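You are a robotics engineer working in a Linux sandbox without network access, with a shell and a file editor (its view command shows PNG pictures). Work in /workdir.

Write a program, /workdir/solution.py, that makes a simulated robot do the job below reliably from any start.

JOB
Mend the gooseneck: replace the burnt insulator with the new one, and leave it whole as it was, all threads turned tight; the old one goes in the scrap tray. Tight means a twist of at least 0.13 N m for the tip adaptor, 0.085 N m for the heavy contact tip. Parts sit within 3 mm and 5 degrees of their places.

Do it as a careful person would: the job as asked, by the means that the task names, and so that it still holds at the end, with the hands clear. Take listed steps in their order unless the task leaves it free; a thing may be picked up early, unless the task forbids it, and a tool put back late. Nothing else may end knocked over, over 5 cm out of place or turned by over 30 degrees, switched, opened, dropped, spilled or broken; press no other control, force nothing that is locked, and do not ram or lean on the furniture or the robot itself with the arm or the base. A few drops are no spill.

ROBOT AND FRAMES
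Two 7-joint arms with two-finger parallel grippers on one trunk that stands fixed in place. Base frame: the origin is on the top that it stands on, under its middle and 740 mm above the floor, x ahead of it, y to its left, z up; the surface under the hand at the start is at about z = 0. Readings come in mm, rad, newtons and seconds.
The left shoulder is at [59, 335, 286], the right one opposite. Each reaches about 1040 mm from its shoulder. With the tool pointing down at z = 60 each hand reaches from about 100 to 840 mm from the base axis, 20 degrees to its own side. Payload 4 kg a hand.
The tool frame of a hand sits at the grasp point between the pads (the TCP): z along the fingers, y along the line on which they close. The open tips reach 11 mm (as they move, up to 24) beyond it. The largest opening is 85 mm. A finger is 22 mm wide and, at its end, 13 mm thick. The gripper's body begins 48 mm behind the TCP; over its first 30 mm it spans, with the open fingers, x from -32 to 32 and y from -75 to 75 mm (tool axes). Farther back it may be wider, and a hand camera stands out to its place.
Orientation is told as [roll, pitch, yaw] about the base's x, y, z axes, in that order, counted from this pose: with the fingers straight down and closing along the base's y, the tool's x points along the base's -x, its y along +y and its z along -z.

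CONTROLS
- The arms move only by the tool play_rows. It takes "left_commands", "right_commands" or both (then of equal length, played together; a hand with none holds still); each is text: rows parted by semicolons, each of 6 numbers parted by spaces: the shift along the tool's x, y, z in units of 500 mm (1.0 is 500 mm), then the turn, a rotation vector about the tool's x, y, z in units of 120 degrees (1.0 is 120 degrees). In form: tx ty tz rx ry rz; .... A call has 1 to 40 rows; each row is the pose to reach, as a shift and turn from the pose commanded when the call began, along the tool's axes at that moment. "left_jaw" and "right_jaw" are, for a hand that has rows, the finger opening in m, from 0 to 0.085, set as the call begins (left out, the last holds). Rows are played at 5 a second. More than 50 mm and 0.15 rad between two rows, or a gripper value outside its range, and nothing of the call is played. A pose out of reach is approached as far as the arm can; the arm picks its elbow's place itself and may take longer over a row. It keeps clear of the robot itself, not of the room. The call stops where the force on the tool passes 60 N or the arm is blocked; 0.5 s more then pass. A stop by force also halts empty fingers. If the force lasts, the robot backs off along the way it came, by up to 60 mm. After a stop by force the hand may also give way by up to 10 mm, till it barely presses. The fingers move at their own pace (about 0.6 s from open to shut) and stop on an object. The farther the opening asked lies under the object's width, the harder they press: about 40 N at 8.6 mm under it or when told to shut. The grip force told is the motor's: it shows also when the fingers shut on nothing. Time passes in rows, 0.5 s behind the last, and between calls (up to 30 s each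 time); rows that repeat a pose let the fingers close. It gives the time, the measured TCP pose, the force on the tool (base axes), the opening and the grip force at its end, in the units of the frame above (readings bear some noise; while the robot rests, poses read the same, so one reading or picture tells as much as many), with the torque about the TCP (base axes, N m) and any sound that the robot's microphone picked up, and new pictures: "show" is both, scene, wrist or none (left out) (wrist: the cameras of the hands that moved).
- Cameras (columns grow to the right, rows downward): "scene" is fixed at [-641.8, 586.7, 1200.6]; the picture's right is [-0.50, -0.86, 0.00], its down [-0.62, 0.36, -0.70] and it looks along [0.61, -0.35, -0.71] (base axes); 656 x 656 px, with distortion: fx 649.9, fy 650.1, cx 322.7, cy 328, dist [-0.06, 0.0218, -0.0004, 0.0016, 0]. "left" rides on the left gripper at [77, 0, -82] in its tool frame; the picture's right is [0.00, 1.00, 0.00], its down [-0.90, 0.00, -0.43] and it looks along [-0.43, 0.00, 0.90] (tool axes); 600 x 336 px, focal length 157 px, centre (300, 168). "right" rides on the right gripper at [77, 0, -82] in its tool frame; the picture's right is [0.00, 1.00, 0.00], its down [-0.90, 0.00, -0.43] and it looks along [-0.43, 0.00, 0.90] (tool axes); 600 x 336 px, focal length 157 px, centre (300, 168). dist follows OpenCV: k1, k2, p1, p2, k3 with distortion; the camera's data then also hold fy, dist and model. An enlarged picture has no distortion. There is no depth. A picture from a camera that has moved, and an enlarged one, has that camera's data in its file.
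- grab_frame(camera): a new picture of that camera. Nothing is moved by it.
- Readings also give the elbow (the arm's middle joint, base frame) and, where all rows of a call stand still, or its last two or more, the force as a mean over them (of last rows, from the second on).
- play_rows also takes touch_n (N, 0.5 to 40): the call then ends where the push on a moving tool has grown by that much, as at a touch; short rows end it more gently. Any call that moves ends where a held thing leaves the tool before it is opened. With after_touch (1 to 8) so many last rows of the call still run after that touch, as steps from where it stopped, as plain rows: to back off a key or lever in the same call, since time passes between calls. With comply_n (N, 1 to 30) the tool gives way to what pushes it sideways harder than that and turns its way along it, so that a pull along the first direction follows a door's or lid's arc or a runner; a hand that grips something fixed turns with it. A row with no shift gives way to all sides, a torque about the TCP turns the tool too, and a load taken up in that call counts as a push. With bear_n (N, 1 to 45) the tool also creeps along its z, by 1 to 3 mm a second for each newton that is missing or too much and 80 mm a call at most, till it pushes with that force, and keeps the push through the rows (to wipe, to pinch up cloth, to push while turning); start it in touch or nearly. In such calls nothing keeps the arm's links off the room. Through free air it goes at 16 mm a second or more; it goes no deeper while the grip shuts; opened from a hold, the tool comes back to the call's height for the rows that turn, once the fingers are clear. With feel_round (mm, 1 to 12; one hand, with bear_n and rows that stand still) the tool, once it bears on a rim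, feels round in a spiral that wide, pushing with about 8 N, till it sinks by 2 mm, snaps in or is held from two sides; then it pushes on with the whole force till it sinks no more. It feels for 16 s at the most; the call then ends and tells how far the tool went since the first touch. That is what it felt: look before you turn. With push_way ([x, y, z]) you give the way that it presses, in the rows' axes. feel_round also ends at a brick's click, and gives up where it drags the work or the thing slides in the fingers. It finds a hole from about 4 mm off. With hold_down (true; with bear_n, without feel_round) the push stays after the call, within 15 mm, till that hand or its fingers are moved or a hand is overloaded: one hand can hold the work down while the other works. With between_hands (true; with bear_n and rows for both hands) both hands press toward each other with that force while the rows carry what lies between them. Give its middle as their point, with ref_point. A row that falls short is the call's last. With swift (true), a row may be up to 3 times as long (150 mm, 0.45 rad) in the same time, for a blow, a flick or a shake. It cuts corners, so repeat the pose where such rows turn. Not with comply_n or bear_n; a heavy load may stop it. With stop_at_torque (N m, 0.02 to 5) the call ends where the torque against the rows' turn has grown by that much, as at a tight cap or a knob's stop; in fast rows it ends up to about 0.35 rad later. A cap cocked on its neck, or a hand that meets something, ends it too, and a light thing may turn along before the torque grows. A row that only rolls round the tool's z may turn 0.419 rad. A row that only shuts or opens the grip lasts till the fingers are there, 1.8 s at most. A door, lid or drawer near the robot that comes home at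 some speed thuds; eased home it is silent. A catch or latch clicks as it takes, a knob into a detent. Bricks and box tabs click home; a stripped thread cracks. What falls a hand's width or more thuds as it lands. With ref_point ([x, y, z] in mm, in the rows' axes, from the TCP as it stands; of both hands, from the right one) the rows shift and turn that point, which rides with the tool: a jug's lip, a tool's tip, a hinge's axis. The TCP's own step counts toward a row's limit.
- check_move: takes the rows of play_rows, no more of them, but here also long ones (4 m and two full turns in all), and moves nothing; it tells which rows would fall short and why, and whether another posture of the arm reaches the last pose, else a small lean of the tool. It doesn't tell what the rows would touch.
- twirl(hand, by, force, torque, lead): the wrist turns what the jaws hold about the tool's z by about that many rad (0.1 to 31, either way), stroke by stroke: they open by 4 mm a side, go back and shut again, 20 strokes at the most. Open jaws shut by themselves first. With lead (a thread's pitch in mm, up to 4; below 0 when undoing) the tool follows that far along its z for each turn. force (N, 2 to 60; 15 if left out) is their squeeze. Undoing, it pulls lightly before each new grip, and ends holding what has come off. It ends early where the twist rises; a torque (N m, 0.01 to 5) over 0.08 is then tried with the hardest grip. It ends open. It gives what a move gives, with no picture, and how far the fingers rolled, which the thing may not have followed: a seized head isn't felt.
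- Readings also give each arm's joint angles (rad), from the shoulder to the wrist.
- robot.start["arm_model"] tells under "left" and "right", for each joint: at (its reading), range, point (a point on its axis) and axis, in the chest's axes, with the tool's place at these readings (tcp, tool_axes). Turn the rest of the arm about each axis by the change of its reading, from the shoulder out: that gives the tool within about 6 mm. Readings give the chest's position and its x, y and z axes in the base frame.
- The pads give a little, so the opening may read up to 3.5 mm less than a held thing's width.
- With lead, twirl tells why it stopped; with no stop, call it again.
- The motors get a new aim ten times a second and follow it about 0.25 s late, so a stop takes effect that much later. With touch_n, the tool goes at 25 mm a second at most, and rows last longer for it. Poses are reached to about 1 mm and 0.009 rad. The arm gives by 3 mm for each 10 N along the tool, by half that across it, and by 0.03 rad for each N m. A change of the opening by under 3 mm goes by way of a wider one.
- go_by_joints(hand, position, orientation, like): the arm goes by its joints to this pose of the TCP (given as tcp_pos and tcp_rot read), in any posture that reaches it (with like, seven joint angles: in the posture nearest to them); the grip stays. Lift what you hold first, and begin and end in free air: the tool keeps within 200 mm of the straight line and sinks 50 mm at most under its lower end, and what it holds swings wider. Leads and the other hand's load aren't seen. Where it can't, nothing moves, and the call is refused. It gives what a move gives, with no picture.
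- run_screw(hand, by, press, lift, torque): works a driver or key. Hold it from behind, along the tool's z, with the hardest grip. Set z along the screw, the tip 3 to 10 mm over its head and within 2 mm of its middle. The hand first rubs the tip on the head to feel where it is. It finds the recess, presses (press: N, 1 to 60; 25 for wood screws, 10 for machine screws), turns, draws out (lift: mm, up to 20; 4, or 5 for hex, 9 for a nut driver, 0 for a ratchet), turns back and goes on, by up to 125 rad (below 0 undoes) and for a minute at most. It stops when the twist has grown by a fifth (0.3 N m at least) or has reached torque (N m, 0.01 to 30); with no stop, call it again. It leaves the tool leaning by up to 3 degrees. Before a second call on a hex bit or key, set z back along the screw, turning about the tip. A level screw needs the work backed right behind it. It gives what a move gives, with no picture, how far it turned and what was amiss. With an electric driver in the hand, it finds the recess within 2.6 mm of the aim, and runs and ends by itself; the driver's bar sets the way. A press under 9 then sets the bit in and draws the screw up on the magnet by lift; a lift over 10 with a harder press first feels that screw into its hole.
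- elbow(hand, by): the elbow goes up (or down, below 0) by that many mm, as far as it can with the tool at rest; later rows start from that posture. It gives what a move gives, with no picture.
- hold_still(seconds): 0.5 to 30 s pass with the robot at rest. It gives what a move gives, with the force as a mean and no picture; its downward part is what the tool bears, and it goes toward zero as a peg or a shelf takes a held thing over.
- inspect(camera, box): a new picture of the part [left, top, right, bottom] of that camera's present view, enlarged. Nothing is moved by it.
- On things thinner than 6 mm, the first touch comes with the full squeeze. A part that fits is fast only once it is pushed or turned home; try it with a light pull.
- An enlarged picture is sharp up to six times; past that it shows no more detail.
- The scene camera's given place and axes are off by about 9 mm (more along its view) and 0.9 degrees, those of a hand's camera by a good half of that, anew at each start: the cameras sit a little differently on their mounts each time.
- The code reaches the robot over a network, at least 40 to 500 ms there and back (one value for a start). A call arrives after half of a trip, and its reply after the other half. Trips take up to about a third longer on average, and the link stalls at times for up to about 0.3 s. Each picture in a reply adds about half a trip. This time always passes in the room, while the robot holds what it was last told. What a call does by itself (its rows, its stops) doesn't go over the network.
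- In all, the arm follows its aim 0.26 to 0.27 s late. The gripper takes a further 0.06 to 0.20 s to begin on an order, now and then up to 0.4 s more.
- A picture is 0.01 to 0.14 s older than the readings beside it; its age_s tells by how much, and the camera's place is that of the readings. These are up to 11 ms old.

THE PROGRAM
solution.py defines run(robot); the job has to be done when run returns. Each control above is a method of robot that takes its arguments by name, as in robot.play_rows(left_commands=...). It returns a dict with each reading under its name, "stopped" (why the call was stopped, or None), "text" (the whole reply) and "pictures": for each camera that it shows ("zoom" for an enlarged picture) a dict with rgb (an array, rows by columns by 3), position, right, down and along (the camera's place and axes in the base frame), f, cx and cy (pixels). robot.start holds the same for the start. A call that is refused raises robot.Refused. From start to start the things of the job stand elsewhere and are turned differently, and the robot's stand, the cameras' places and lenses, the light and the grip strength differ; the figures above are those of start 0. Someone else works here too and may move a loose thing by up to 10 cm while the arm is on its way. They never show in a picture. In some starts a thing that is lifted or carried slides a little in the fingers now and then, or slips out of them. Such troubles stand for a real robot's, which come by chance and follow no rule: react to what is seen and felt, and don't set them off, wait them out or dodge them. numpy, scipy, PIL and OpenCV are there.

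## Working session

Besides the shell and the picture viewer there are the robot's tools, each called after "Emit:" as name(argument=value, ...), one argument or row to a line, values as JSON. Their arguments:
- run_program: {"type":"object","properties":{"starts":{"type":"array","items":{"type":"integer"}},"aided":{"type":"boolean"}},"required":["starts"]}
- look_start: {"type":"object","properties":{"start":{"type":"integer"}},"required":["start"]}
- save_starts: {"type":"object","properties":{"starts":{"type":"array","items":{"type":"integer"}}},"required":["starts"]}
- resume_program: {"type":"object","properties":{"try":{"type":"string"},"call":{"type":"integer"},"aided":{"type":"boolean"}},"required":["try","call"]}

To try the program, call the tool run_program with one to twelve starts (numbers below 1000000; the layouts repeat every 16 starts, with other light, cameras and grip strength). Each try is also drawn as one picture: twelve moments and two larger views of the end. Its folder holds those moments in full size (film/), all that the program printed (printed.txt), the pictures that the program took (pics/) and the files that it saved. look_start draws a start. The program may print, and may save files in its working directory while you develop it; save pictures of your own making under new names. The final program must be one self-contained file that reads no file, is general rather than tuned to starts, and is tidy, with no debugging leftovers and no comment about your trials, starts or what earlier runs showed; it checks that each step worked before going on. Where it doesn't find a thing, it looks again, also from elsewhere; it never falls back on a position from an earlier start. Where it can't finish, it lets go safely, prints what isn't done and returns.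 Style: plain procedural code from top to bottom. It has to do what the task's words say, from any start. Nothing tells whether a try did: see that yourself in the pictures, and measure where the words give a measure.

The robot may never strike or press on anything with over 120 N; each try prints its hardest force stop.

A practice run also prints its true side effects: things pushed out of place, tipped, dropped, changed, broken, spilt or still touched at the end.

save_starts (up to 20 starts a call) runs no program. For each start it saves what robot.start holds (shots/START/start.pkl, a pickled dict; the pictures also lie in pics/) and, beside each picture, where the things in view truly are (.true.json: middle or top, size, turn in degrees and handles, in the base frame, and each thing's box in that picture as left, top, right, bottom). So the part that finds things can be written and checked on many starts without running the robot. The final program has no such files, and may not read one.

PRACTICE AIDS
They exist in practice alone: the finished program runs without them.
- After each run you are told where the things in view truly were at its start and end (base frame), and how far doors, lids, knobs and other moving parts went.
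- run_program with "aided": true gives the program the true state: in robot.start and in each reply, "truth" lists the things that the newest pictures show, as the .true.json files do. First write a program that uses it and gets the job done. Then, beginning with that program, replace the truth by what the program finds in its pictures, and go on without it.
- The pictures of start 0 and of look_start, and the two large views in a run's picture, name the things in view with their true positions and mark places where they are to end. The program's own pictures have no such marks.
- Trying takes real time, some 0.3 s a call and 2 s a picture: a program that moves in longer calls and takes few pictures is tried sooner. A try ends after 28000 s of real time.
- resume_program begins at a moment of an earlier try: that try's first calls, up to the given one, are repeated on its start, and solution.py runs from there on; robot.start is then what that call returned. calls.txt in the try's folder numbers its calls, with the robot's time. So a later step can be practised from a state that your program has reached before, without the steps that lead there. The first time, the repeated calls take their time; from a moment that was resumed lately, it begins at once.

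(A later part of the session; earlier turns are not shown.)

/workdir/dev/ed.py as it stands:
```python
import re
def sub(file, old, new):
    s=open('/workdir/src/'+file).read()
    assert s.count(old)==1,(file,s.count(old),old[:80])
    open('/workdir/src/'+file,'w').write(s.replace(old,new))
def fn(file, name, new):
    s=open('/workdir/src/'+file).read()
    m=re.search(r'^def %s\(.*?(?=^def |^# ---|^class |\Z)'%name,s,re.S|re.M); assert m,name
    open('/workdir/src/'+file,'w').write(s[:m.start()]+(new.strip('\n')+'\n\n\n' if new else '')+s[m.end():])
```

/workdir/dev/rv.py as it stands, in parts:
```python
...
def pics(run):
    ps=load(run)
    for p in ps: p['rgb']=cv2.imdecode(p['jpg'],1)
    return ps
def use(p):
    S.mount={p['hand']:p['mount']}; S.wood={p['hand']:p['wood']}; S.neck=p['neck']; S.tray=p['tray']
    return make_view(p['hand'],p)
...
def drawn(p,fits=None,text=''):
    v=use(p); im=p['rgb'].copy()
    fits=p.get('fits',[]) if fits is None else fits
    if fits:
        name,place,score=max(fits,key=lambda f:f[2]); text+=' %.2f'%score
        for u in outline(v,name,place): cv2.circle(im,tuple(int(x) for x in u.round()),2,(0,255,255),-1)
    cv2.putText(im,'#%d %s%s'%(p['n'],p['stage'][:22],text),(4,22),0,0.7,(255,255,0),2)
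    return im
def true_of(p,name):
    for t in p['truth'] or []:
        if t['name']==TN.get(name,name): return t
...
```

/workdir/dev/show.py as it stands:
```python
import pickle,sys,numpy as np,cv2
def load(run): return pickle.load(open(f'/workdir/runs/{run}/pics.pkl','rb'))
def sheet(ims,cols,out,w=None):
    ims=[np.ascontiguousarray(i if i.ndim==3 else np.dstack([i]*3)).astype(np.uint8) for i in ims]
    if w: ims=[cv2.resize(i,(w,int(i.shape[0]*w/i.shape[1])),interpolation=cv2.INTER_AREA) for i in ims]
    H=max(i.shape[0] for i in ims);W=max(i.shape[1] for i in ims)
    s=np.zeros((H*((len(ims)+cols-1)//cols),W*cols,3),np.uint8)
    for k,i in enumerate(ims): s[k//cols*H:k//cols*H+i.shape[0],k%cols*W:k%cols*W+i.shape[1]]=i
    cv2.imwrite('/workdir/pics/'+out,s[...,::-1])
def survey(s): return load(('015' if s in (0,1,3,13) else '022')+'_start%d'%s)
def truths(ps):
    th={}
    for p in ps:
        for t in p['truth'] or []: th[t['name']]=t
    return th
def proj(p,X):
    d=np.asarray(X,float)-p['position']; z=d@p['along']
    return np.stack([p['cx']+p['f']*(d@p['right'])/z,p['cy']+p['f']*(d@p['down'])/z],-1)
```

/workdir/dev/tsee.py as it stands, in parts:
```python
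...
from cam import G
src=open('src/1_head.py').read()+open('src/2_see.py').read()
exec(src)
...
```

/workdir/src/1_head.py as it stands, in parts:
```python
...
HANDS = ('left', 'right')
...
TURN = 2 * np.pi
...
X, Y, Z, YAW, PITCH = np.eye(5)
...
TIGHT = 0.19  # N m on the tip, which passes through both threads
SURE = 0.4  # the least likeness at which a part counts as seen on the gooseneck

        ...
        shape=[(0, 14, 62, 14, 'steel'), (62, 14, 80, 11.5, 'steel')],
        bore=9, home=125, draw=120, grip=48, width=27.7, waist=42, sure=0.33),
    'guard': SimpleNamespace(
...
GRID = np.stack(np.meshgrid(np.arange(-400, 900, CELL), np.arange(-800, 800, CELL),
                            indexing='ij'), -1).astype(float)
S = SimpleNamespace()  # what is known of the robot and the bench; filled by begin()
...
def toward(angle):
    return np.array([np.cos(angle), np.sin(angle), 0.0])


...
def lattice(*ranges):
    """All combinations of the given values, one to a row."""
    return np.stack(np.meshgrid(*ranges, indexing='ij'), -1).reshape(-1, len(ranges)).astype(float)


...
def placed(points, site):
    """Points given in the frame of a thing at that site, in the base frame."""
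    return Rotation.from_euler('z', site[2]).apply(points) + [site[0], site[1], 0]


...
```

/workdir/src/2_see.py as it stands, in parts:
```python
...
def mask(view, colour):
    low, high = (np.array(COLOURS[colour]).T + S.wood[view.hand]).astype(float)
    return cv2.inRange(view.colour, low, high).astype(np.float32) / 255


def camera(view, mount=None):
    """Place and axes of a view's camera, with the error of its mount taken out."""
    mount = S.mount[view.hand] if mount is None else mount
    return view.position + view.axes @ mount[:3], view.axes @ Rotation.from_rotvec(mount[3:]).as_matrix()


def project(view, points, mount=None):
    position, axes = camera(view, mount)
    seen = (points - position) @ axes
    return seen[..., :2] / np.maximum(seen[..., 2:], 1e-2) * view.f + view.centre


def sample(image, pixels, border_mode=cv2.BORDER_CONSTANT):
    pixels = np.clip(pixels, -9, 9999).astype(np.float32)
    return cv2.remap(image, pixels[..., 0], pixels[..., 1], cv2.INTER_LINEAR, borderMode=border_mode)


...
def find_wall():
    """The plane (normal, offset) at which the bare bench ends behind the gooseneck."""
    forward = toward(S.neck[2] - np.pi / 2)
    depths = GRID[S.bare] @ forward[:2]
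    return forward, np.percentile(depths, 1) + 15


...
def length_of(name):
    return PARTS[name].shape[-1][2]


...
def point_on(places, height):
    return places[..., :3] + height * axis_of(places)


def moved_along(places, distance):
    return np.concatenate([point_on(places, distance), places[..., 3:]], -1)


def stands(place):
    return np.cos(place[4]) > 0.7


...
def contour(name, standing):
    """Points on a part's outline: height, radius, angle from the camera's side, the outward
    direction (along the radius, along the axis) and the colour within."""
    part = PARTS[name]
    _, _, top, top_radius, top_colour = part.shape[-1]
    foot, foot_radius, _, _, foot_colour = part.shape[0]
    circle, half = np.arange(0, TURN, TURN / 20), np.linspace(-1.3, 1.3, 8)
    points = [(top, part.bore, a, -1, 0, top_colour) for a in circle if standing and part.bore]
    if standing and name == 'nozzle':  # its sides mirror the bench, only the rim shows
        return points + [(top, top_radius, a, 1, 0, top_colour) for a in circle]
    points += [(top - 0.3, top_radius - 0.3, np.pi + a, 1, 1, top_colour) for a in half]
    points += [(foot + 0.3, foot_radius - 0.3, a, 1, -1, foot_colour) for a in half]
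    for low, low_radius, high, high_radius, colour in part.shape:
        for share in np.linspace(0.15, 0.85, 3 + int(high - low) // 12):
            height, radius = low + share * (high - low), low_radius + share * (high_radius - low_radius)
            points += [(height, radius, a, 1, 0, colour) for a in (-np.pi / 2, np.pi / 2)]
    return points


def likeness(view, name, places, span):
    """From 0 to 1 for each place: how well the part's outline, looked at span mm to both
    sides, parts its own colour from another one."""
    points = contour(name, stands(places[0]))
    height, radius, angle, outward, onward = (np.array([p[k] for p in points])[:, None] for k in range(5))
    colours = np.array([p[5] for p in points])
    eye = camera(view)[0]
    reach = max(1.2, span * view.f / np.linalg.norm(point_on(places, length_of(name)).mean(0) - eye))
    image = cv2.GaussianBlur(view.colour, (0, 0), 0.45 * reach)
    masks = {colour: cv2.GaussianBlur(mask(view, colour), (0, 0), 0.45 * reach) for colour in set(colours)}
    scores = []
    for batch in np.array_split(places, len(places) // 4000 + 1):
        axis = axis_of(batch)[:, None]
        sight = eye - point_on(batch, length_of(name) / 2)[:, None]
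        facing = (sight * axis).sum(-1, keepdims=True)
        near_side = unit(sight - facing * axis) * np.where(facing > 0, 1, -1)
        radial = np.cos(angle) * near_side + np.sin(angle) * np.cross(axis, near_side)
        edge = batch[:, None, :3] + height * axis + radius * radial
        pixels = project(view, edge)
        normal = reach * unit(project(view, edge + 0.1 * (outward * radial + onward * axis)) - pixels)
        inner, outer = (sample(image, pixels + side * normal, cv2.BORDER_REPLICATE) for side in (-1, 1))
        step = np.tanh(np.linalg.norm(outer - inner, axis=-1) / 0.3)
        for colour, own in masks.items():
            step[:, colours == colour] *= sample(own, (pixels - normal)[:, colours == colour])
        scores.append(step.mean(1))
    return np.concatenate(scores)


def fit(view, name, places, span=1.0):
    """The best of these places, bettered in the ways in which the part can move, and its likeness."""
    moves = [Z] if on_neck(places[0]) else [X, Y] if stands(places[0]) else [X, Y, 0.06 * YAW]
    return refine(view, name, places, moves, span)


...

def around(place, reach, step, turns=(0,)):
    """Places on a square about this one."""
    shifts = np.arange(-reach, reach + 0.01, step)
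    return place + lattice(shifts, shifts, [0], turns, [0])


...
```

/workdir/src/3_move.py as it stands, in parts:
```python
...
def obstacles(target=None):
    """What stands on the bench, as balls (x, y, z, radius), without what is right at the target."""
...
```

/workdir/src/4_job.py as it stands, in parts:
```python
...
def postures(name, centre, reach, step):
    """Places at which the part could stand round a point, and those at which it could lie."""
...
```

```bash
cd /workdir && dev/lg 028_start11 | head -120; ls shots/11 shots/11/pics; cat shots/11/pics/*scene.true.json | head -c 3000
```

```text
   0.0 #0  layout 11 []
   0.0 #0  > find_the_gooseneck
  23.1 #18   = find_gooseneck [6] -> [ 200.  -280.     5.5] T([203.0, -285.0, 165.0] tilt 0 yaw -45.0 @18)
  23.1 #18  > measure_the_gooseneck
  23.1 #18    > rest right
  42.3 #23   = go left [17] -> [ 200.   -280.    245.      3.55    0.  ]
  42.3 #23   > align_camera left nozzle
  44.1 #25    = go left [2] -> [ 200.   -280.    290.      3.55    0.  ]
  44.1 #26    = refine _ nozzle _ [2] -> 0.96 mid [ 201.  -287.5  165. ] [0. 0.] T([203.0, -285.0, 165.0] tilt 0 yaw -45.0 @26)
  48.1 #29    = go left [2] -> [ 201.   -287.5   290.      4.55    0.  ]
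  48.1 #30    = refine _ nozzle _ [2] -> 0.80 mid [ 204.75 -286.75  165.  ] [0. 0.] T([203.0, -285.0, 165.0] tilt 0 yaw -45.0 @30)
  53.6 #33    = go left [2] -> [ 204.75 -286.75  265.      2.55    0.  ]
  53.6 #34    = refine _ nozzle _ [2] -> 0.73 mid [ 199.   -285.25  165.  ] [0. 0.] T([203.0, -285.0, 165.0] tilt 0 yaw -45.0 @34)
  59.0 #37    = go left [2] -> [ 199.   -285.25  245.      4.55    0.  ]
  59.0 #38    = refine _ nozzle _ [2] -> 0.66 mid [ 204.75 -286.5   165.  ] [0. 0.] T([203.0, -285.0, 165.0] tilt 0 yaw -45.0 @38)
  62.7 #40    = go left [2] -> [ 204.75 -286.5   245.      3.55    0.  ]
  62.7 #41    = refine _ nozzle _ [2] -> 0.88 mid [ 201.75 -287.5   165.  ] [0. 0.] T([203.0, -285.0, 165.0] tilt 0 yaw -45.0 @41)
  62.7 #41    = calibrate [5] nozzle [5] -> ((array([ 202.29, -284.05,  125.  ,    0.  ,    0.  ]), np.float64(0.18474316320860876)), array([-3.04, -1.62, -2.75,  2.79,  
  62.7 #41    = refine _ nozzle _ [2] -> 0.98 mid [ 202.29 -284.05  165.  ] [0. 0.] T([203.0, -285.0, 165.0] tilt 0 yaw -45.0 @41)
  62.7 #41    = refine _ nozzle _ [2] -> 0.87 mid [ 202.29 -284.05  165.  ] [0. 0.] T([203.0, -285.0, 165.0] tilt 0 yaw -45.0 @41)
  62.7 #41    = refine _ nozzle _ [2] -> 0.78 mid [ 202.54 -284.05  165.  ] [0. 0.] T([203.0, -285.0, 165.0] tilt 0 yaw -45.0 @41)
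  62.7 #41    = refine _ nozzle _ [2] -> 0.74 mid [ 202.29 -284.05  165.  ] [0. 0.] T([203.0, -285.0, 165.0] tilt 0 yaw -45.0 @41)
  62.7 #41    = refine _ nozzle _ [2] -> 0.94 mid [ 202.29 -284.05  165.  ] [0. 0.] T([203.0, -285.0, 165.0] tilt 0 yaw -45.0 @41)
  62.7 #41    = calibrate [5] nozzle [5] -> ((array([ 202.38, -284.13,  125.  ,    0.  ,    0.  ]), np.float64(0.09505713789034237)), array([-2.74, -1.53, -2.23,  3.01,  
  62.7 #41   = find_gooseneck [9] [ 200.  -280.     5.5] -> [ 200.   -285.      5.52] T([203.0, -285.0, 165.0] tilt 0 yaw -45.0 @41)
  62.7 #44   = wrist_limit left -1 -> 129.0
  62.7 #47   = wrist_limit left 1 -> 341.0
  62.7 #47   = find_tray [9] -> [ 435. -405.    0.] T([435.0, -405.0, 13.0] tilt 0 yaw -6.0 @41)
  62.7 #47   = find_leaflet [9] -> [250.   -20.     5.73] T([309.0, 54.0, 133.0] tilt 0 yaw -30.0 @41)
  62.7 #47  > take_off nozzle
  62.7 #47   > grab nozzle left True
  69.0 #49    = go left [8] 72 46 -> [ 202.38 -284.13  173.      3.56    0.  ]
  69.0 #50    = refine _ nozzle _ [1] 1.0 -> 0.93 mid [ 202.38 -284.13  164.75] [0. 0.] T([203.0, -285.0, 165.0] tilt 0 yaw -45.0 @50)
  75.9 #53    = lower left [ 202.38 -284.13  173.      3.56    0.  ] 0 4 -> -0.4
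  81.0 #55   > set_down left left
  84.6 #57    = go left [6] 45 -> [ 240.26 -174.85   48.8     3.67    0.  ]
  90.7 #59    = lower left [ 240.26 -174.85   48.8     3.67    0.  ] 12 2.5 -> 0.0
  90.7 #59    > release left [ 240. -175.    0.    0.    0.]
  94.0 #62     = refine _ nozzle _ [2] 1.0 -> 0.87 mid [ 239.5  -174.75   40.  ] [0. 0.] T([240.0, -175.0, 40.0] tilt 0 yaw -38.0 @62)
  94.0 #62  > take_off guard
  94.0 #62   > grab guard left True
  97.5 #64    = go left [8] 55 38.6 -> [ 202.38 -284.13  197.5     3.56    0.  ]
  97.5 #65    = refine _ guard _ [1] 1.0 -> 0.67 mid [ 202.38 -284.13  178.75] [0. 0.] T([202.0, -285.0, 178.0] tilt 0 yaw -45.0 @65)
 103.6 #68    = lower left [ 202.38 -284.13  198.25    3.56    0.  ] 0 4 -> -0.1
 107.1 #70   > set_down left left
 111.3 #72    = go left [6] 45 -> [193.72 -89.74  26.85   2.94   0.  ]
 117.2 #74    = lower left [193.72 -89.74  26.85   2.94   0.  ] 12 2.5 -> 1.0
 117.2 #74    > release left [195. -90.   0.   0.   0.]
 120.3 #77     = refine _ guard _ [2] 1.0 -> 0.89 mid [195.25 -89.5    7.  ] [0. 0.] T([196.0, -90.0, 7.0] tilt 0 yaw -81.0 @77)
 120.3 #77     = refine _ guard _ [3] 1.0 -> 0.66 mid [196.75 -89.75  10.3 ] [1.6  1.57] T([196.0, -90.0, 7.0] tilt 0 yaw -81.0 @77)
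 120.3 #77  > loosen_adaptor
 124.4 #79   = go left [3] 55 36.4 -> [ 202.38 -284.13  199.5     3.43    0.  ]
 124.4 #80   = refine _ head _ [1] 1.0 -> 0.62 mid [ 202.38 -284.13  181.5 ] [0. 0.] T([203.0, -285.0, 182.0] tilt 0 yaw -45.0 @80)
 134.8 #83   = lower left [ 202.38 -284.13  166.  ] 0 4 -> -0.2
 141.6 #88  > take_off head
 141.6 #88   > grab head left True
 143.8 #90    = go left [3] 55 36.4 -> [ 202.38 -284.13  199.5     1.85    0.  ]
 143.8 #91    = refine _ head _ [1] 1.0 -> 0.66 mid [ 202.38 -284.13  182.  ] [0. 0.] T([203.0, -285.0, 182.0] tilt 0 yaw -15.0 @91)
 149.9 #94    = lower left [ 202.38 -284.13  199.5     1.85    0.  ] 0 4 -> -0.5
 151.3 #95    > unscrew left
 240.8 #127   > set_down left left
 243.9 #129    = go left [6] 45 -> [ 309.77 -240.83   69.5     4.44    0.  ]
 249.9 #131    = lower left [ 309.77 -240.83   69.5     4.44    0.  ] 12 2.5 -> 0.4
 249.9 #131    > release left [ 310. -240.    0.    0.    0.]
 253.0 #134     = refine _ head _ [2] 1.0 -> 0.64 mid [ 312.75 -239.75   52.5 ] [0. 0.] T([313.0, -241.0, 52.0] tilt 0 yaw -46.0 @134)
 253.0 #134  > scrap_burnt_insulator
 253.0 #134   > grab burnt insulator left False
 256.2 #136    = go left [8] 55 39.0 -> [ 202.38 -284.13  151.5     3.91    0.  ]
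 256.2 #137    = refine _ burnt insulator _ [1] 1.0 -> 0.84 mid [ 202.38 -284.13  132.25] [0. 0.] T([203.0, -285.0, 133.0] tilt 0 yaw -45.0 @137)
 262.3 #140    = lower left [ 202.38 -284.13  151.5     3.91    0.  ] 0 4 -> 0.3
 269.1 #144   = go left [9] 90 -> [ 433.6  -394.93   28.86    4.85   -0.6 ]
 277.8 #147   = lower left [ 433.6  -394.93   28.86    4.85   -0.6 ] 8 3 -> 2.0
 277.8 #147   > release left [ 436.69 -412.45    4.      0.      0.  ]
 280.9 #150    = refine _ burnt insulator _ [2] 1.0 -> 0.83 mid [ 437.69 -413.7    12.  ] [0. 0.] T([438.0, -413.0, 12.0] tilt 0 yaw 10.0 @150)
 280.9 #150    = refine _ burnt insulator _ [3] 1.0 -> 0.75 mid [ 436.69 -410.45   14.5 ] [3.07 1.57] T([438.0, -413.0, 12.0] tilt 0 yaw 10.0 @150)
 280.9 #150  > put_on new insulator
 280.9 #150   > grab new insulator left True
 288.0 #168    = go left [3] 55 39.0 -> None
 288.0 #168    = go right [0] 55 39.0 -> None
 288.0 #168    SETBACK no hand can get at the new insulator
 288.0 #168  > back_off
 293.1 #170  > put_on new insulator
 293.1 #170   > grab new insulator left True
 293.1 #170    > search new insulator
 297.5 #172     = go left [17] -> [ 135.   -255.    290.      1.71    0.  ]
 297.5 #174     = refine _ new insulator _ [2] 2.5 -> 0.96 mid [ 137.   -254.25    8.  ] [0. 0.] T([137.0, -255.0, 8.0] tilt 0 yaw -146.0 @174)
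 297.5 #174     = refine _ new insulator _ [3] 2.5 -> 0.81 mid [ 137.25 -254.75   10.5 ] [1.59 1.57] T([137.0, -255.0, 8.0] tilt 0 yaw -146.0 @174)
 297.5 #174     = refine _ new insulator _ [1] 2.5 -> 0.00 mid [ 202.38 -284.13  124.5 ] [0. 0.] T([137.0, -255.0, 8.0] tilt 0 yaw -146.0 @174)
 305.6 #200    = go left [3] 55 39.0 -> None
 305.6 #200    = go right [0] 55 39.0 -> None
 305.6 #200    SETBACK no hand can get at the new insulator
 305.6 #200  > back_off
 310.5 #202  > put_on new insulator
 310.5 #202   > grab new insulator left True
 310.5 #202    > search new insulator
 313.7 #204     = go left [17] -> [ 137.   -254.25  290.      1.71    0.  ]
 313.7 #206     = refine _ new insulator _ [2] 2.5 -> 0.96 mid [ 137.25 -254.      8.  ] [0. 0.] T([137.0, -255.0, 8.0] tilt 0 yaw -146.0 @206)
 313.7 #206     = refine _ new insulator _ [3] 2.5 -> 0.83 mid [ 137.25 -254.25   10.5 ] [1.83 1.57] T([137.0, -255.0, 8.0] tilt 0 yaw -146.0 @206)
 313.7 #206     = refine _ new insulator _ [1] 2.5 -> 0.00 mid [ 202.38 -284.13  124.5 ] [0. 0.] T([137.0, -255.0, 8.0] tilt 0 yaw -146.0 @206)
 321.5 #232    = go left [3] 55 39.0 -> None
 321.5 #232    = go right [0] 55 39.0 -> None
 321.5 #232    SETBACK no hand can get at the new insulator
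 321.5 #232  > back_off
 326.4 #234  > put_on new insulator
 326.4 #234   > grab new insulator left True
 326.4 #234    > search new insulator
 329.6 #236     = go left [17] -> [ 137.25 -254.    290.      1.71    0.  ]
 329.6 #238     = refine _ new insulator _ [2] 2.5 -> 0.96 mid [ 137. -254.    8.] [0. 0.] T([137.0, -255.0, 8.0] tilt 0 yaw -146.0 @238)
 329.6 #238     = refine _ new insulator _ [3] 2.5 -> 0.83 mid [ 136.25 -254.25   10.5 ] [0.55 1.57] T([137.0, -255.0, 8.0] tilt 0 yaw -146.0 @238)
 329.6 #238     = refine _ new insulator _ [1] 2.5 -> 0.00 mid [ 202.38 -284.13  124.5 ] [0. 0.] T([137.0, -255.0, 8.0] tilt 0 yaw -146.0 @238)
 337.3 #264    = go left [3] 55 39.0 -> None
 337.3 #264    = go right [0] 55 39.0 -> None
 337.3 #264    SETBACK no hand can get at the new insulator
 337.3 #264  > back_off
 342.2 #266  > put_on new insulator
 342.2 #266   > grab new insulator left True
 342.2 #266    > search new insulator
 345.4 #268     = go left [17] -> [ 137.   -254.    290.      1.71    0.  ]
 345.4 #270     = refine _ new insulator _ [2] 2.5 -> 0.97 mid [ 137. -254.    8.] [0. 0.] T([137.0, -255.0, 8.0] tilt 0 yaw -146.0 @270)
 345.4 #270     = refine _ new insulator _ [3] 2.5 -> 0.85 mid [ 137.25 -254.25   10.5 ] [2.05 1.57] T([137.0, -255.0, 8.0] tilt 0 yaw -146.0 @270)
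shots/11:
pics
start.pkl

shots/11/pics:
000_left.json
000_left.png
000_left.true.json
000_right.json
000_right.png
000_right.true.json
000_scene.json
000_scene.png
000_scene.true.json
{"time_s": 0.0, "things": [{"name": "insulator", "centre": [137.0, -255.0, 8.0], "size": [21.0, 21.0, 16.0], "yaw": -146.0, "tilt": 0, "foot_top_z": [0.0, 16.0], "box": [305, 307, 319, 324]}, {"name": "heavy contact tip", "centre": [203.0, -285.0, 182.0], "size": [14.0, 12.0, 41.0], "yaw": -45.0, "tilt": 0, "foot_top_z": [162.0, 203.0], "box": [329, 248, 336, 253]}, {"name": "push-on nozzle", "centre": [203.0, -285.0, 165.0], "size": [28.0, 28.0, 80.0], "yaw": -45.0, "tilt": 0, "foot_top_z": [125.0, 205.0], "box": [321, 243, 343, 300]}, {"name": "scrap", "top": [435.0, -405.0, 4.0], "size": [124.0, 94.0], "yaw": -6.0}, {"name": "leaflet", "centre": [309.0, 54.0, 133.0], "size": [420.0, 193.0, 265.0], "yaw": -30.0, "tilt": 0, "foot_top_z": [0.0, 265.0], "box": [412, 56, 661, 379]}, {"name": "inlet guide", "centre": [337.0, -547.0, 20.0], "size": [50.0, 18.0, 40.0], "yaw": -47.0, "tilt": 0, "foot_top_z": [0.0, 40.0], "box": [260, 497, 276, 540]}, {"name": "grooved drive roll", "centre": [493.0, -221.0, 10.0], "size": [40.0, 40.0, 20.0], "yaw": -51.0, "tilt": 0, "foot_top_z": [0.0, 20.0], "box": [507, 416, 540, 449]}]}
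```

View /workdir/runs/028_start11/film/08_238s.png

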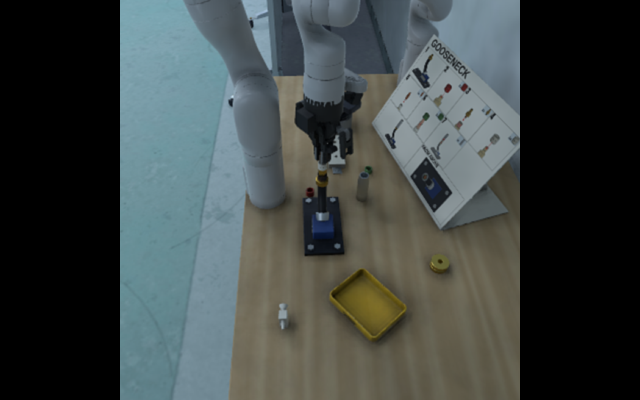

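```bash
cd /workdir && python3 - <<'E'
import pickle,numpy as np,re
__name__='x'; exec(open('/workdir/dev/rv.py').read())
ps=pics('028_start11')
sel=[p for p in ps if p['n'] in (173,174)]
S.neck=np.array([203,-285,5.52]);S.tray=np.array([435,-405,0.]);S.leaflet=np.array([250,-20,5.73]);S.bare=np.load('runs/028_start11/bare.npy');S.place={};S.load=dict.fromkeys(HANDS);S.wall=find_wall()
th=obstacles()
im=np.zeros((800,800,3),np.uint8)
def px(p): return (int(400-(p[1]+255)*1.6),int(400-(p[0]-137)*1.6))
for i in range(GRID.shape[0]):
  for j in range(GRID.shape[1]):
    if S.bare[i,j]: cv2.circle(im,px(GRID[i,j]),3,(120,90,50),-1)
for t in th:
    if t[2]<45: cv2.circle(im,px(t),2,(255,255,255) if t[3]==3 else (255,0,0),-1)
cv2.circle(im,px([137,-255]),16,(0,255,0),1); cv2.circle(im,px([60,-330]),100,(0,255,255),1)
sheet([im]+[cv2.resize(p['rgb'],(800,450)) for p in sel],3,'v.png',w=640)
E
```

```text
(no output)
```

View /workdir/pics/v.png

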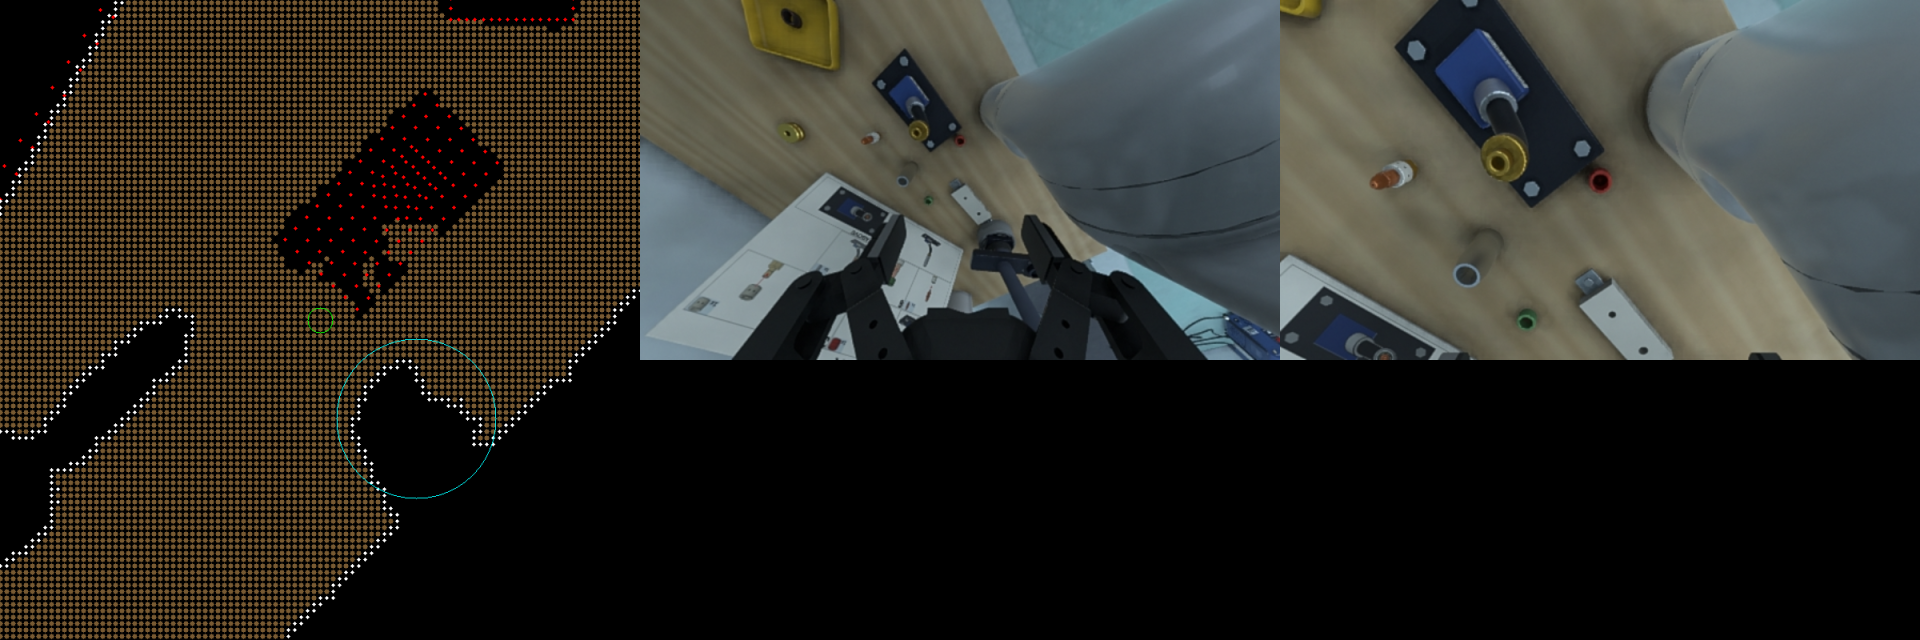

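```bash
cd /workdir && python3 - <<'E'
__name__='x'; exec(open('/workdir/dev/rv.py').read())
ims=[]
for run in ('027_start2','028_start2','017_start12'):
    try: ps=pics(run)
    except Exception as e: print(run,e); continue
    sel=[p for p in ps if p['f']>160 and (t:=true_of(p,'nozzle')) and t['tilt']>60]
    print(run,[(p['n'],round(p['f'])) for p in sel][:40])
    for p in sel[:4]: ims.append(drawn(p) if 'mount' in p else p['rgb']); print(p['n'],true_of(p,'nozzle'),p['aim'])
sheet(ims,4,'v.png',w=480)
E
```

```text
027_start2 [(83, 365), (86, 400), (90, 367), (93, 403), (97, 367), (100, 410), (104, 365), (107, 400), (111, 365), (114, 406), (120, 365), (123, 396), (127, 365), (130, 406), (134, 367), (137, 400), (141, 367), (144, 406), (148, 365), (151, 400), (157, 365), (160, 406), (164, 365), (167, 393), (171, 365), (174, 403), (178, 367), (181, 394), (185, 367), (188, 406), (194, 365), (197, 410), (201, 365), (204, 403), (208, 367), (211, 403), (215, 367), (218, 394), (222, 367), (225, 406)]
83 {'name': 'push-on nozzle', 'centre': [248.0, -2.0, 14.0], 'size': [28.0, 28.0, 80.0], 'yaw': -153.0, 'tilt': 90, 'foot_top_z': [-3.0, 31.0]} [283.7  -67.6  290.     2.09   0.  ]
86 {'name': 'push-on nozzle', 'centre': [248.0, -2.0, 14.0], 'size': [28.0, 28.0, 80.0], 'yaw': -153.0, 'tilt': 90, 'foot_top_z': [-3.0, 31.0]} [244.9    2.15  81.     2.04   0.  ]
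90 {'name': 'push-on nozzle', 'centre': [248.0, -2.0, 14.0], 'size': [28.0, 28.0, 80.0], 'yaw': -153.0, 'tilt': 90, 'foot_top_z': [-3.0, 31.0]} [265.22 -37.44 290.     2.09   0.  ]
93 {'name': 'push-on nozzle', 'centre': [248.0, -2.0, 14.0], 'size': [28.0, 28.0, 80.0], 'yaw': -153.0, 'tilt': 90, 'foot_top_z': [-3.0, 31.0]} [249.14  -7.5   81.     2.01   0.  ]
028_start2 [(66, 365), (69, 432), (73, 365), (76, 432), (80, 367), (86, 367), (92, 367), (95, 432), (99, 365), (105, 365), (111, 365), (117, 365)]
66 {'name': 'push-on nozzle', 'centre': [310.0, -61.0, 14.0], 'size': [28.0, 28.0, 80.0], 'yaw': 109.0, 'tilt': 90, 'foot_top_z': [-5.0, 33.0]} [260.2  -80.3  290.     2.03   0.  ]
69 {'name': 'push-on nozzle', 'centre': [310.0, -61.0, 14.0], 'size': [28.0, 28.0, 80.0], 'yaw': 109.0, 'tilt': 90, 'foot_top_z': [-5.0, 33.0]} [304.16 -62.89  98.     3.45   0.  ]
73 {'name': 'push-on nozzle', 'centre': [310.0, -61.0, 14.0], 'size': [28.0, 28.0, 80.0], 'yaw': 109.0, 'tilt': 90, 'foot_top_z': [-5.0, 33.0]} [346.62 -49.6  290.     2.23   0.  ]
76 {'name': 'push-on nozzle', 'centre': [310.0, -61.0, 14.0], 'size': [28.0, 28.0, 80.0], 'yaw': 109.0, 'tilt': 90, 'foot_top_z': [-5.0, 33.0]} [303.58 -62.44  98.     3.45   0.  ]
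017_start12 'jpg'
```

View /workdir/pics/v.png

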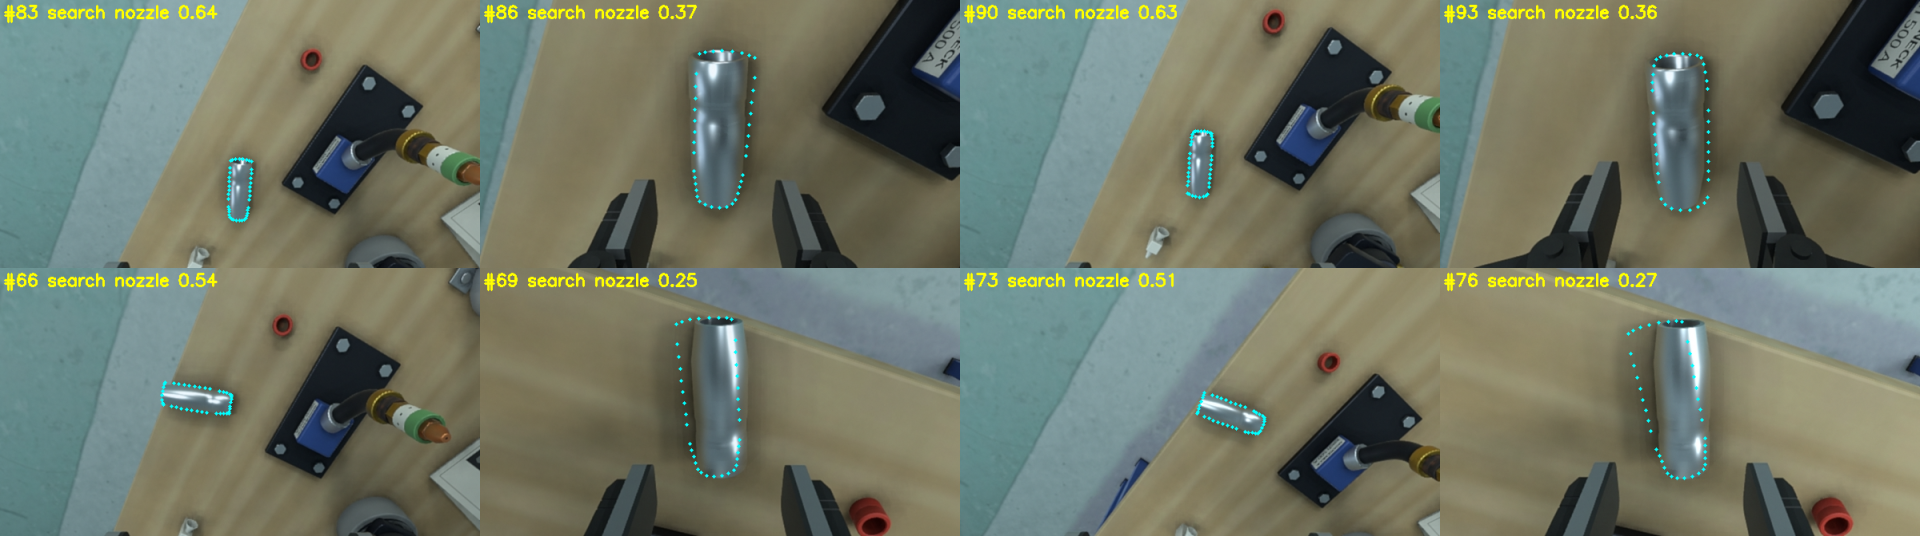

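```bash
cd /workdir && python3 - <<'E'
__name__='x'; exec(open('/workdir/dev/rv.py').read())
ims=[]
for run,ns in (('027_start2',(86,93,83)),('028_start2',(69,66))):
    for p in pics(run):
        if p['n'] in ns:
            v=use(p); t=true_of(p,'nozzle'); c=np.array(t['centre'])
            fits=max(p['fits'],key=lambda f:f[2]); h=fits[1][3]
            print(p['n'],p['rgb'].shape,h,t['yaw'])
            g=lattice(np.arange(-55,55,0.25),np.arange(-25,25,0.25),[14]).reshape(440,200,3)
            pts=placed(g.reshape(-1,3),[c[0],c[1],h]).reshape(g.shape)
            px=project(v,pts)
            ims.append(np.hstack([sample(p['rgb'],px),np.dstack([sample(mask(v,'steel'),px)*255]*3).astype(np.uint8)]))
sheet(ims,5,'v.png',w=400)
E
```

```text
83 (336, 600, 3) 2.045 -153.0
86 (336, 600, 3) 1.9899999999999998 -153.0
93 (336, 600, 3) 5.195000000000001 -153.0
66 (336, 600, 3) 3.4450000000000007 109.0
69 (336, 600, 3) 3.515000000000001 109.0
```

View /workdir/pics/v.png

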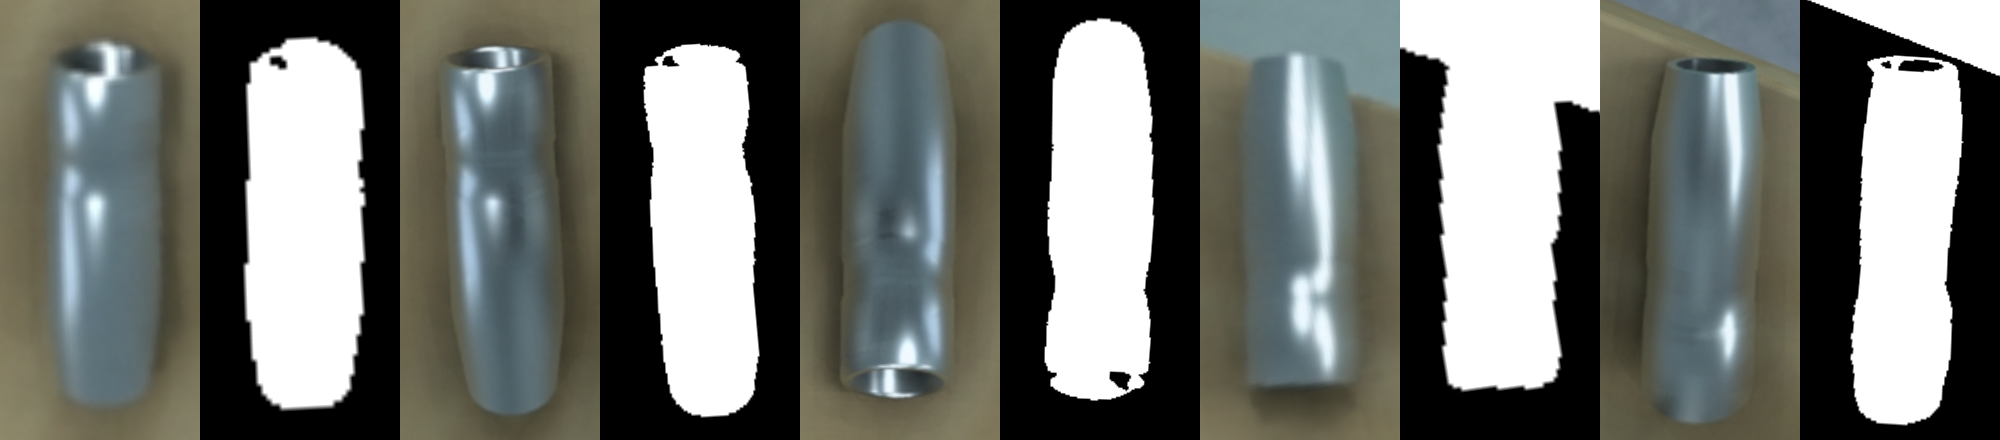

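```bash
cd /workdir && cp -r src src_029 && python3 - <<'E'
exec(open('dev/ed.py').read())
sub('src/1_head.py',"SURE = 0.4 ","FLANK = 1.7  # the width of the lying nozzle's flanks, which mirror the bench\nSURE = 0.4 ")
sub('src/1_head.py',"waist=42, sure=0.33","waist=42, sure=0.5")
sub('src/2_see.py',"""    points += [(top - 0.3, top_radius - 0.3, np.pi + a, 1, 1, top_colour) for a in half]
    points += [(foot + 0.3, foot_radius - 0.3, a, 1, -1, foot_colour) for a in half]
""","""    flank = FLANK * (name == 'nozzle')
    points += [(top - 0.3, top_radius - 0.3 - flank, np.pi + a, 1, 1, top_colour) for a in half]
    points += [(foot + 0.3, foot_radius - 0.3 - flank, a, 1, -1, foot_colour) for a in half]
""")
sub('src/2_see.py',"points += [(height, radius, a, 1, 0, colour) for a in","points += [(height, radius - flank, a, 1, 0, colour) for a in")
sub('src/2_see.py',"""    eye = camera(view)[0]
""","""    eye = camera(view)[0]
    if name == 'nozzle' and not stands(places[0]):
        span += FLANK
""")
sub('src/2_see.py',"""def around(place""",'''def nose_first(view, place):
    """The lying nozzle's place, turned end for end if its outline asks for that: it has a waist
    near its foot and tapers at its nose."""
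    across = np.arange(-16, 16, 0.25)[:, None] * toward(place[3] + np.pi / 2)
    heights = lattice([7, 23, 57, 73], [-2, 0, 2]).sum(1)
    cuts = point_on(place, heights[:, None])[:, None] + across
    foot, waist, chest, nose = sample(mask(view, 'steel'), project(view, cuts)).reshape(4, -1).sum(1)
    if foot - waist + chest - nose < 0:
        return moved_along(place, length_of('nozzle')) + np.pi * YAW
    return place


def around(place''')
E
cat > /tmp/t1.py <<'E'
__name__='x'; exec(open('/workdir/dev/rv.py').read())
ims=[]
for run in sys.argv[1:]:
    ps=[p for p in pics(run) if p['f']>160 and (t:=true_of(p,'nozzle')) and t['tilt']>60]
    for p in ps[:8]:
        v=use(p); t=true_of(p,'nozzle'); c=np.array(t['centre'])
        far=p['aim'][2]>200
        t0=time.time()
        kinds=postures('nozzle',c+[7,-5,0],126 if far else 12,2 if far else 1.5)
        fs=[fit(v,'nozzle',k,2.5 if far else 1.0) for k in kinds]
        f,s=fs[1]
        across = np.arange(-16, 16, 0.25)[:, None] * toward(f[3] + np.pi / 2)
        cuts = point_on(f, lattice([7, 23, 57, 73], [-2, 0, 2]).sum(1)[:, None])[:, None] + across
        w=sample(mask(v, 'steel'), project(v, cuts)).reshape(4, -1).sum(1)/12
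        g=nose_first(v,f)
        print(run,p['n'],'far' if far else 'near','stand %.2f lie %.2f'%(fs[0][1],s),'err',point_on(g,40)-c,'head %.2f'%(g[3]%TURN),'yaw',t['yaw'],w,'%.1f'%(w@[1,-1,1,-1]),'%.1fs'%(time.time()-t0))
E
python3 /tmp/t1.py 027_start2 028_start2
```

```text
Traceback (most recent call last):
  File "<stdin>", line 2, in <module>
  File "<string>", line 3, in sub
FileNotFoundError: [Errno 2] No such file or directory: '/workdir/src/src/1_head.py'
Traceback (most recent call last):
  File "/tmp/t1.py", line 15, in <module>
    g=nose_first(v,f)
      ^^^^^^^^^^
NameError: name 'nose_first' is not defined
```

```bash
cd /workdir && cat dev/ed.py && python3 - <<'E'
exec(open('dev/ed.py').read())
sub('1_head.py',"SURE = 0.4 ","FLANK = 1.7  # the width of the lying nozzle's flanks, which mirror the bench\nSURE = 0.4 ")
sub('1_head.py',"waist=42, sure=0.33","waist=42, sure=0.5")
sub('2_see.py',"""    points += [(top - 0.3, top_radius - 0.3, np.pi + a, 1, 1, top_colour) for a in half]
    points += [(foot + 0.3, foot_radius - 0.3, a, 1, -1, foot_colour) for a in half]
""","""    flank = FLANK * (name == 'nozzle')
    points += [(top - 0.3, top_radius - 0.3 - flank, np.pi + a, 1, 1, top_colour) for a in half]
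    points += [(foot + 0.3, foot_radius - 0.3 - flank, a, 1, -1, foot_colour) for a in half]
""")
sub('2_see.py',"points += [(height, radius, a, 1, 0, colour) for a in","points += [(height, radius - flank, a, 1, 0, colour) for a in")
sub('2_see.py',"""    eye = camera(view)[0]
""","""    eye = camera(view)[0]
    if name == 'nozzle' and not stands(places[0]):
        span += FLANK
""")
sub('2_see.py',"""def around(place""",'''def nose_first(view, place):
    """The lying nozzle's place, turned end for end if its outline asks for that: it has a waist
    near its foot and tapers at its nose."""
    across = np.arange(-16, 16, 0.25)[:, None] * toward(place[3] + np.pi / 2)
    heights = lattice([7, 23, 57, 73], [-2, 0, 2]).sum(1)
    cuts = point_on(place, heights[:, None])[:, None] + across
    foot, waist, chest, nose = sample(mask(view, 'steel'), project(view, cuts)).reshape(4, -1).sum(1)
    if foot - waist + chest - nose < 0:
        return moved_along(place, length_of('nozzle')) + np.pi * YAW
    return place


def around(place''')
E
python3 /tmp/t1.py 027_start2 028_start2
```

```text
import re
def sub(file, old, new):
    s=open('/workdir/src/'+file).read()
    assert s.count(old)==1,(file,s.count(old),old[:80])
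    open('/workdir/src/'+file,'w').write(s.replace(old,new))
def fn(file, name, new):
    s=open('/workdir/src/'+file).read()
    m=re.search(r'^def %s\(.*?(?=^def |^# ---|^class |\Z)'%name,s,re.S|re.M); assert m,name
    open('/workdir/src/'+file,'w').write(s[:m.start()]+(new.strip('\n')+'\n\n\n' if new else '')+s[m.end():])
027_start2 83 far stand 0.43 lie 0.79 err [-1.   -1.75  0.  ] head 2.03 yaw -153.0 [26.14 29.27 28.2  28.16] -3.1 2.7s
027_start2 86 near stand 0.19 lie 0.83 err [ 0.5  -2.25  0.  ] head 2.04 yaw -153.0 [23.86 24.38 23.34 25.58] -2.8 0.1s
027_start2 90 far stand 0.50 lie 0.82 err [-1.75 -0.75  0.  ] head 2.03 yaw -153.0 [28.4  28.08 28.84 25.46] 3.7 2.1s
027_start2 93 near stand 0.15 lie 0.83 err [ 1.25 -2.25  0.  ] head 2.06 yaw -153.0 [24.37 25.24 23.27 25.71] -3.3 0.1s
027_start2 97 far stand 0.47 lie 0.86 err [-2.   -1.25  0.  ] head 2.05 yaw -153.0 [27.64 27.6  28.5  25.5 ] 3.0 2.4s
027_start2 100 near stand 0.18 lie 0.82 err [ 1.25 -2.25  0.  ] head 2.06 yaw -153.0 [24.25 24.7  23.17 25.34] -2.6 0.2s
027_start2 104 far stand 0.47 lie 0.85 err [-1.75 -1.    0.  ] head 2.03 yaw -153.0 [28.12 27.44 28.62 25.39] 3.9 2.3s
027_start2 107 near stand 0.19 lie 0.84 err [ 1. -2.  0.] head 2.06 yaw -153.0 [24.01 24.74 23.22 25.29] -2.8 0.2s
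028_start2 66 far stand 0.45 lie 0.73 err [-1.75  1.25  0.  ] head 0.36 yaw 109.0 [28.96 27.56 28.62 26.83] 3.2 2.0s
028_start2 69 near stand 0.20 lie 0.75 err [-3.75 -2.75  0.  ] head 0.32 yaw 109.0 [23.3  24.31 23.87 23.45] -0.6 0.1s
028_start2 73 far stand 0.43 lie 0.75 err [-2.75  0.5   0.  ] head 0.29 yaw 109.0 [26.86 29.3  27.31 26.86] -2.0 2.0s
028_start2 76 near stand 0.19 lie 0.75 err [-3.5  -2.75  0.  ] head 0.32 yaw 109.0 [23.44 24.45 23.19 23.21] -1.0 0.1s
028_start2 80 far stand 0.44 lie 0.75 err [-2.75  0.25  0.  ] head 0.30 yaw 109.0 [26.54 29.22 27.35 27.19] -2.5 2.3s
028_start2 86 far stand 0.44 lie 0.75 err [-2.75  0.25  0.  ] head 0.30 yaw 109.0 [26.87 29.48 27.47 27.13] -2.3 2.1s
028_start2 92 far stand 0.45 lie 0.74 err [-2.  1.  0.] head 0.35 yaw 109.0 [27.85 27.57 28.57 26.41] 2.4 2.7s
028_start2 95 near stand 0.20 lie 0.75 err [-4.   -2.75  0.  ] head 0.32 yaw 109.0 [23.14 24.34 23.64 23.27] -0.8 0.1s
```

```bash
cd /workdir && cat > /tmp/t2.py <<'E'
__name__='x'; exec(open('/workdir/dev/rv.py').read())
np.set_printoptions(precision=1)
print(np.arange(2,80,4.))
for run in sys.argv[1:]:
    ps=[p for p in pics(run) if p['f']>160 and (t:=true_of(p,'nozzle')) and t['tilt']>60]
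    for p in ps[:4]:
        v=use(p); t=true_of(p,'nozzle'); c=np.array(t['centre'])
        far=p['aim'][2]>200
        kinds=postures('nozzle',c+[7,-5,0],20 if far else 12,2 if far else 1.5)
        f,s=fit(v,'nozzle',kinds[1],2.5 if far else 1.0)
        g=nose_first(v,f); g[:3]+=c-point_on(g,40)
        across = np.arange(-18, 18, 0.25)[:, None] * toward(g[3] + np.pi / 2)
        cuts = point_on(g, np.arange(2,80,4.)[:, None])[:, None] + across
        m=sample(mask(v, 'steel'), project(v, cuts))
        print(m.sum(1)/4,p['n'],far)
        col=sample(v.colour,project(v,cuts))-S.wood[v.hand]
        w=np.clip((col[...,1]-col[...,0])/0.45,0,1)
        print(w.sum(1)/4)
E
python3 /tmp/t2.py 027_start2 028_start2
```

```text
[ 2.  6. 10. 14. 18. 22. 26. 30. 34. 38. 42. 46. 50. 54. 58. 62. 66. 70. 74. 78.]
[25.7 28.2 28.9 29.  28.1 28.2 27.3 28.8 29.6 28.7 28.8 29.  28.7 29.2 29.3 29.5 27.4 26.4 25.4 24.3] 83 True
[22.6 25.3 26.8 27.  26.2 25.3 25.6 26.5 27.1 26.9 27.2 27.3 27.3 27.2 27.1 26.8 26.  24.9 23.6 22.5]
[24.9 25.7 26.  25.7 24.1 22.3 23.  24.8 25.1 26.1 25.6 25.4 25.2 24.6 24.  24.2 24.  24.2 24.  22.4] 86 False
[21.1 24.1 24.8 24.3 23.3 21.6 22.3 23.5 24.3 24.8 24.5 24.2 24.1 23.6 23.5 23.2 22.9 22.4 21.7 20.6]
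[26.5 28.5 28.7 28.8 28.5 28.  28.2 28.3 29.5 28.6 28.7 28.8 29.  28.6 29.2 29.4 28.1 26.4 24.7 24.5] 90 True
[22.4 24.8 26.4 26.9 26.6 25.7 26.1 26.8 26.4 26.4 27.2 27.  27.  27.1 27.  26.9 26.1 24.9 23.7 22.7]
[20.1 26.2 26.1 25.7 24.2 22.7 23.1 24.8 25.7 26.4 26.2 25.7 25.5 25.3 24.8 24.8 25.  24.4 23.8 22.6] 93 False
[18.3 24.2 24.9 24.4 23.4 21.8 21.9 23.5 24.4 24.8 24.8 24.6 24.3 24.  23.8 23.5 23.3 22.6 21.6 20.6]
[27.6 29.1 28.5 28.5 27.5 27.5 27.4 27.4 27.4 29.2 30.2 29.2 29.6 30.  30.9 30.  28.9 31.3 31.9 31.6] 66 True
[24.6 25.5 25.2 24.6 24.2 23.7 23.4 24.1 24.4 25.5 26.1 26.3 26.8 27.  27.3 27.4 27.1 27.3 31.  31.2]
[23.4 24.7 25.2 24.5 24.7 22.6 21.7 21.6 22.5 23.  23.  23.5 24.2 24.3 24.8 24.6 23.9 23.3 21.7 11.6] 69 False
[21.7 22.7 22.9 22.8 22.5 21.3 20.7 20.6 21.  21.4 21.8 22.2 22.8 23.2 23.4 23.4 22.8 22.2 21.4 23.3]
[26.2 27.7 27.5 28.5 28.1 26.1 26.2 25.9 27.1 27.9 27.1 28.4 28.7 29.4 30.  29.5 28.3 27.5 26.1 28.9] 73 True
[22.8 24.2 24.8 24.2 23.3 23.5 23.4 23.3 24.2 24.7 24.3 25.  25.4 26.2 26.7 26.4 25.3 24.4 23.6 22.4]
[23.  23.9 24.3 24.2 23.5 22.4 21.4 21.4 22.2 22.4 22.6 23.2 24.2 24.4 24.5 24.7 24.  23.  22.  16.4] 76 False
[21.5 22.3 22.1 21.9 22.4 21.2 20.6 20.6 20.9 21.5 21.7 22.3 22.3 22.4 22.6 22.6 22.3 21.8 21.  23.1]
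```

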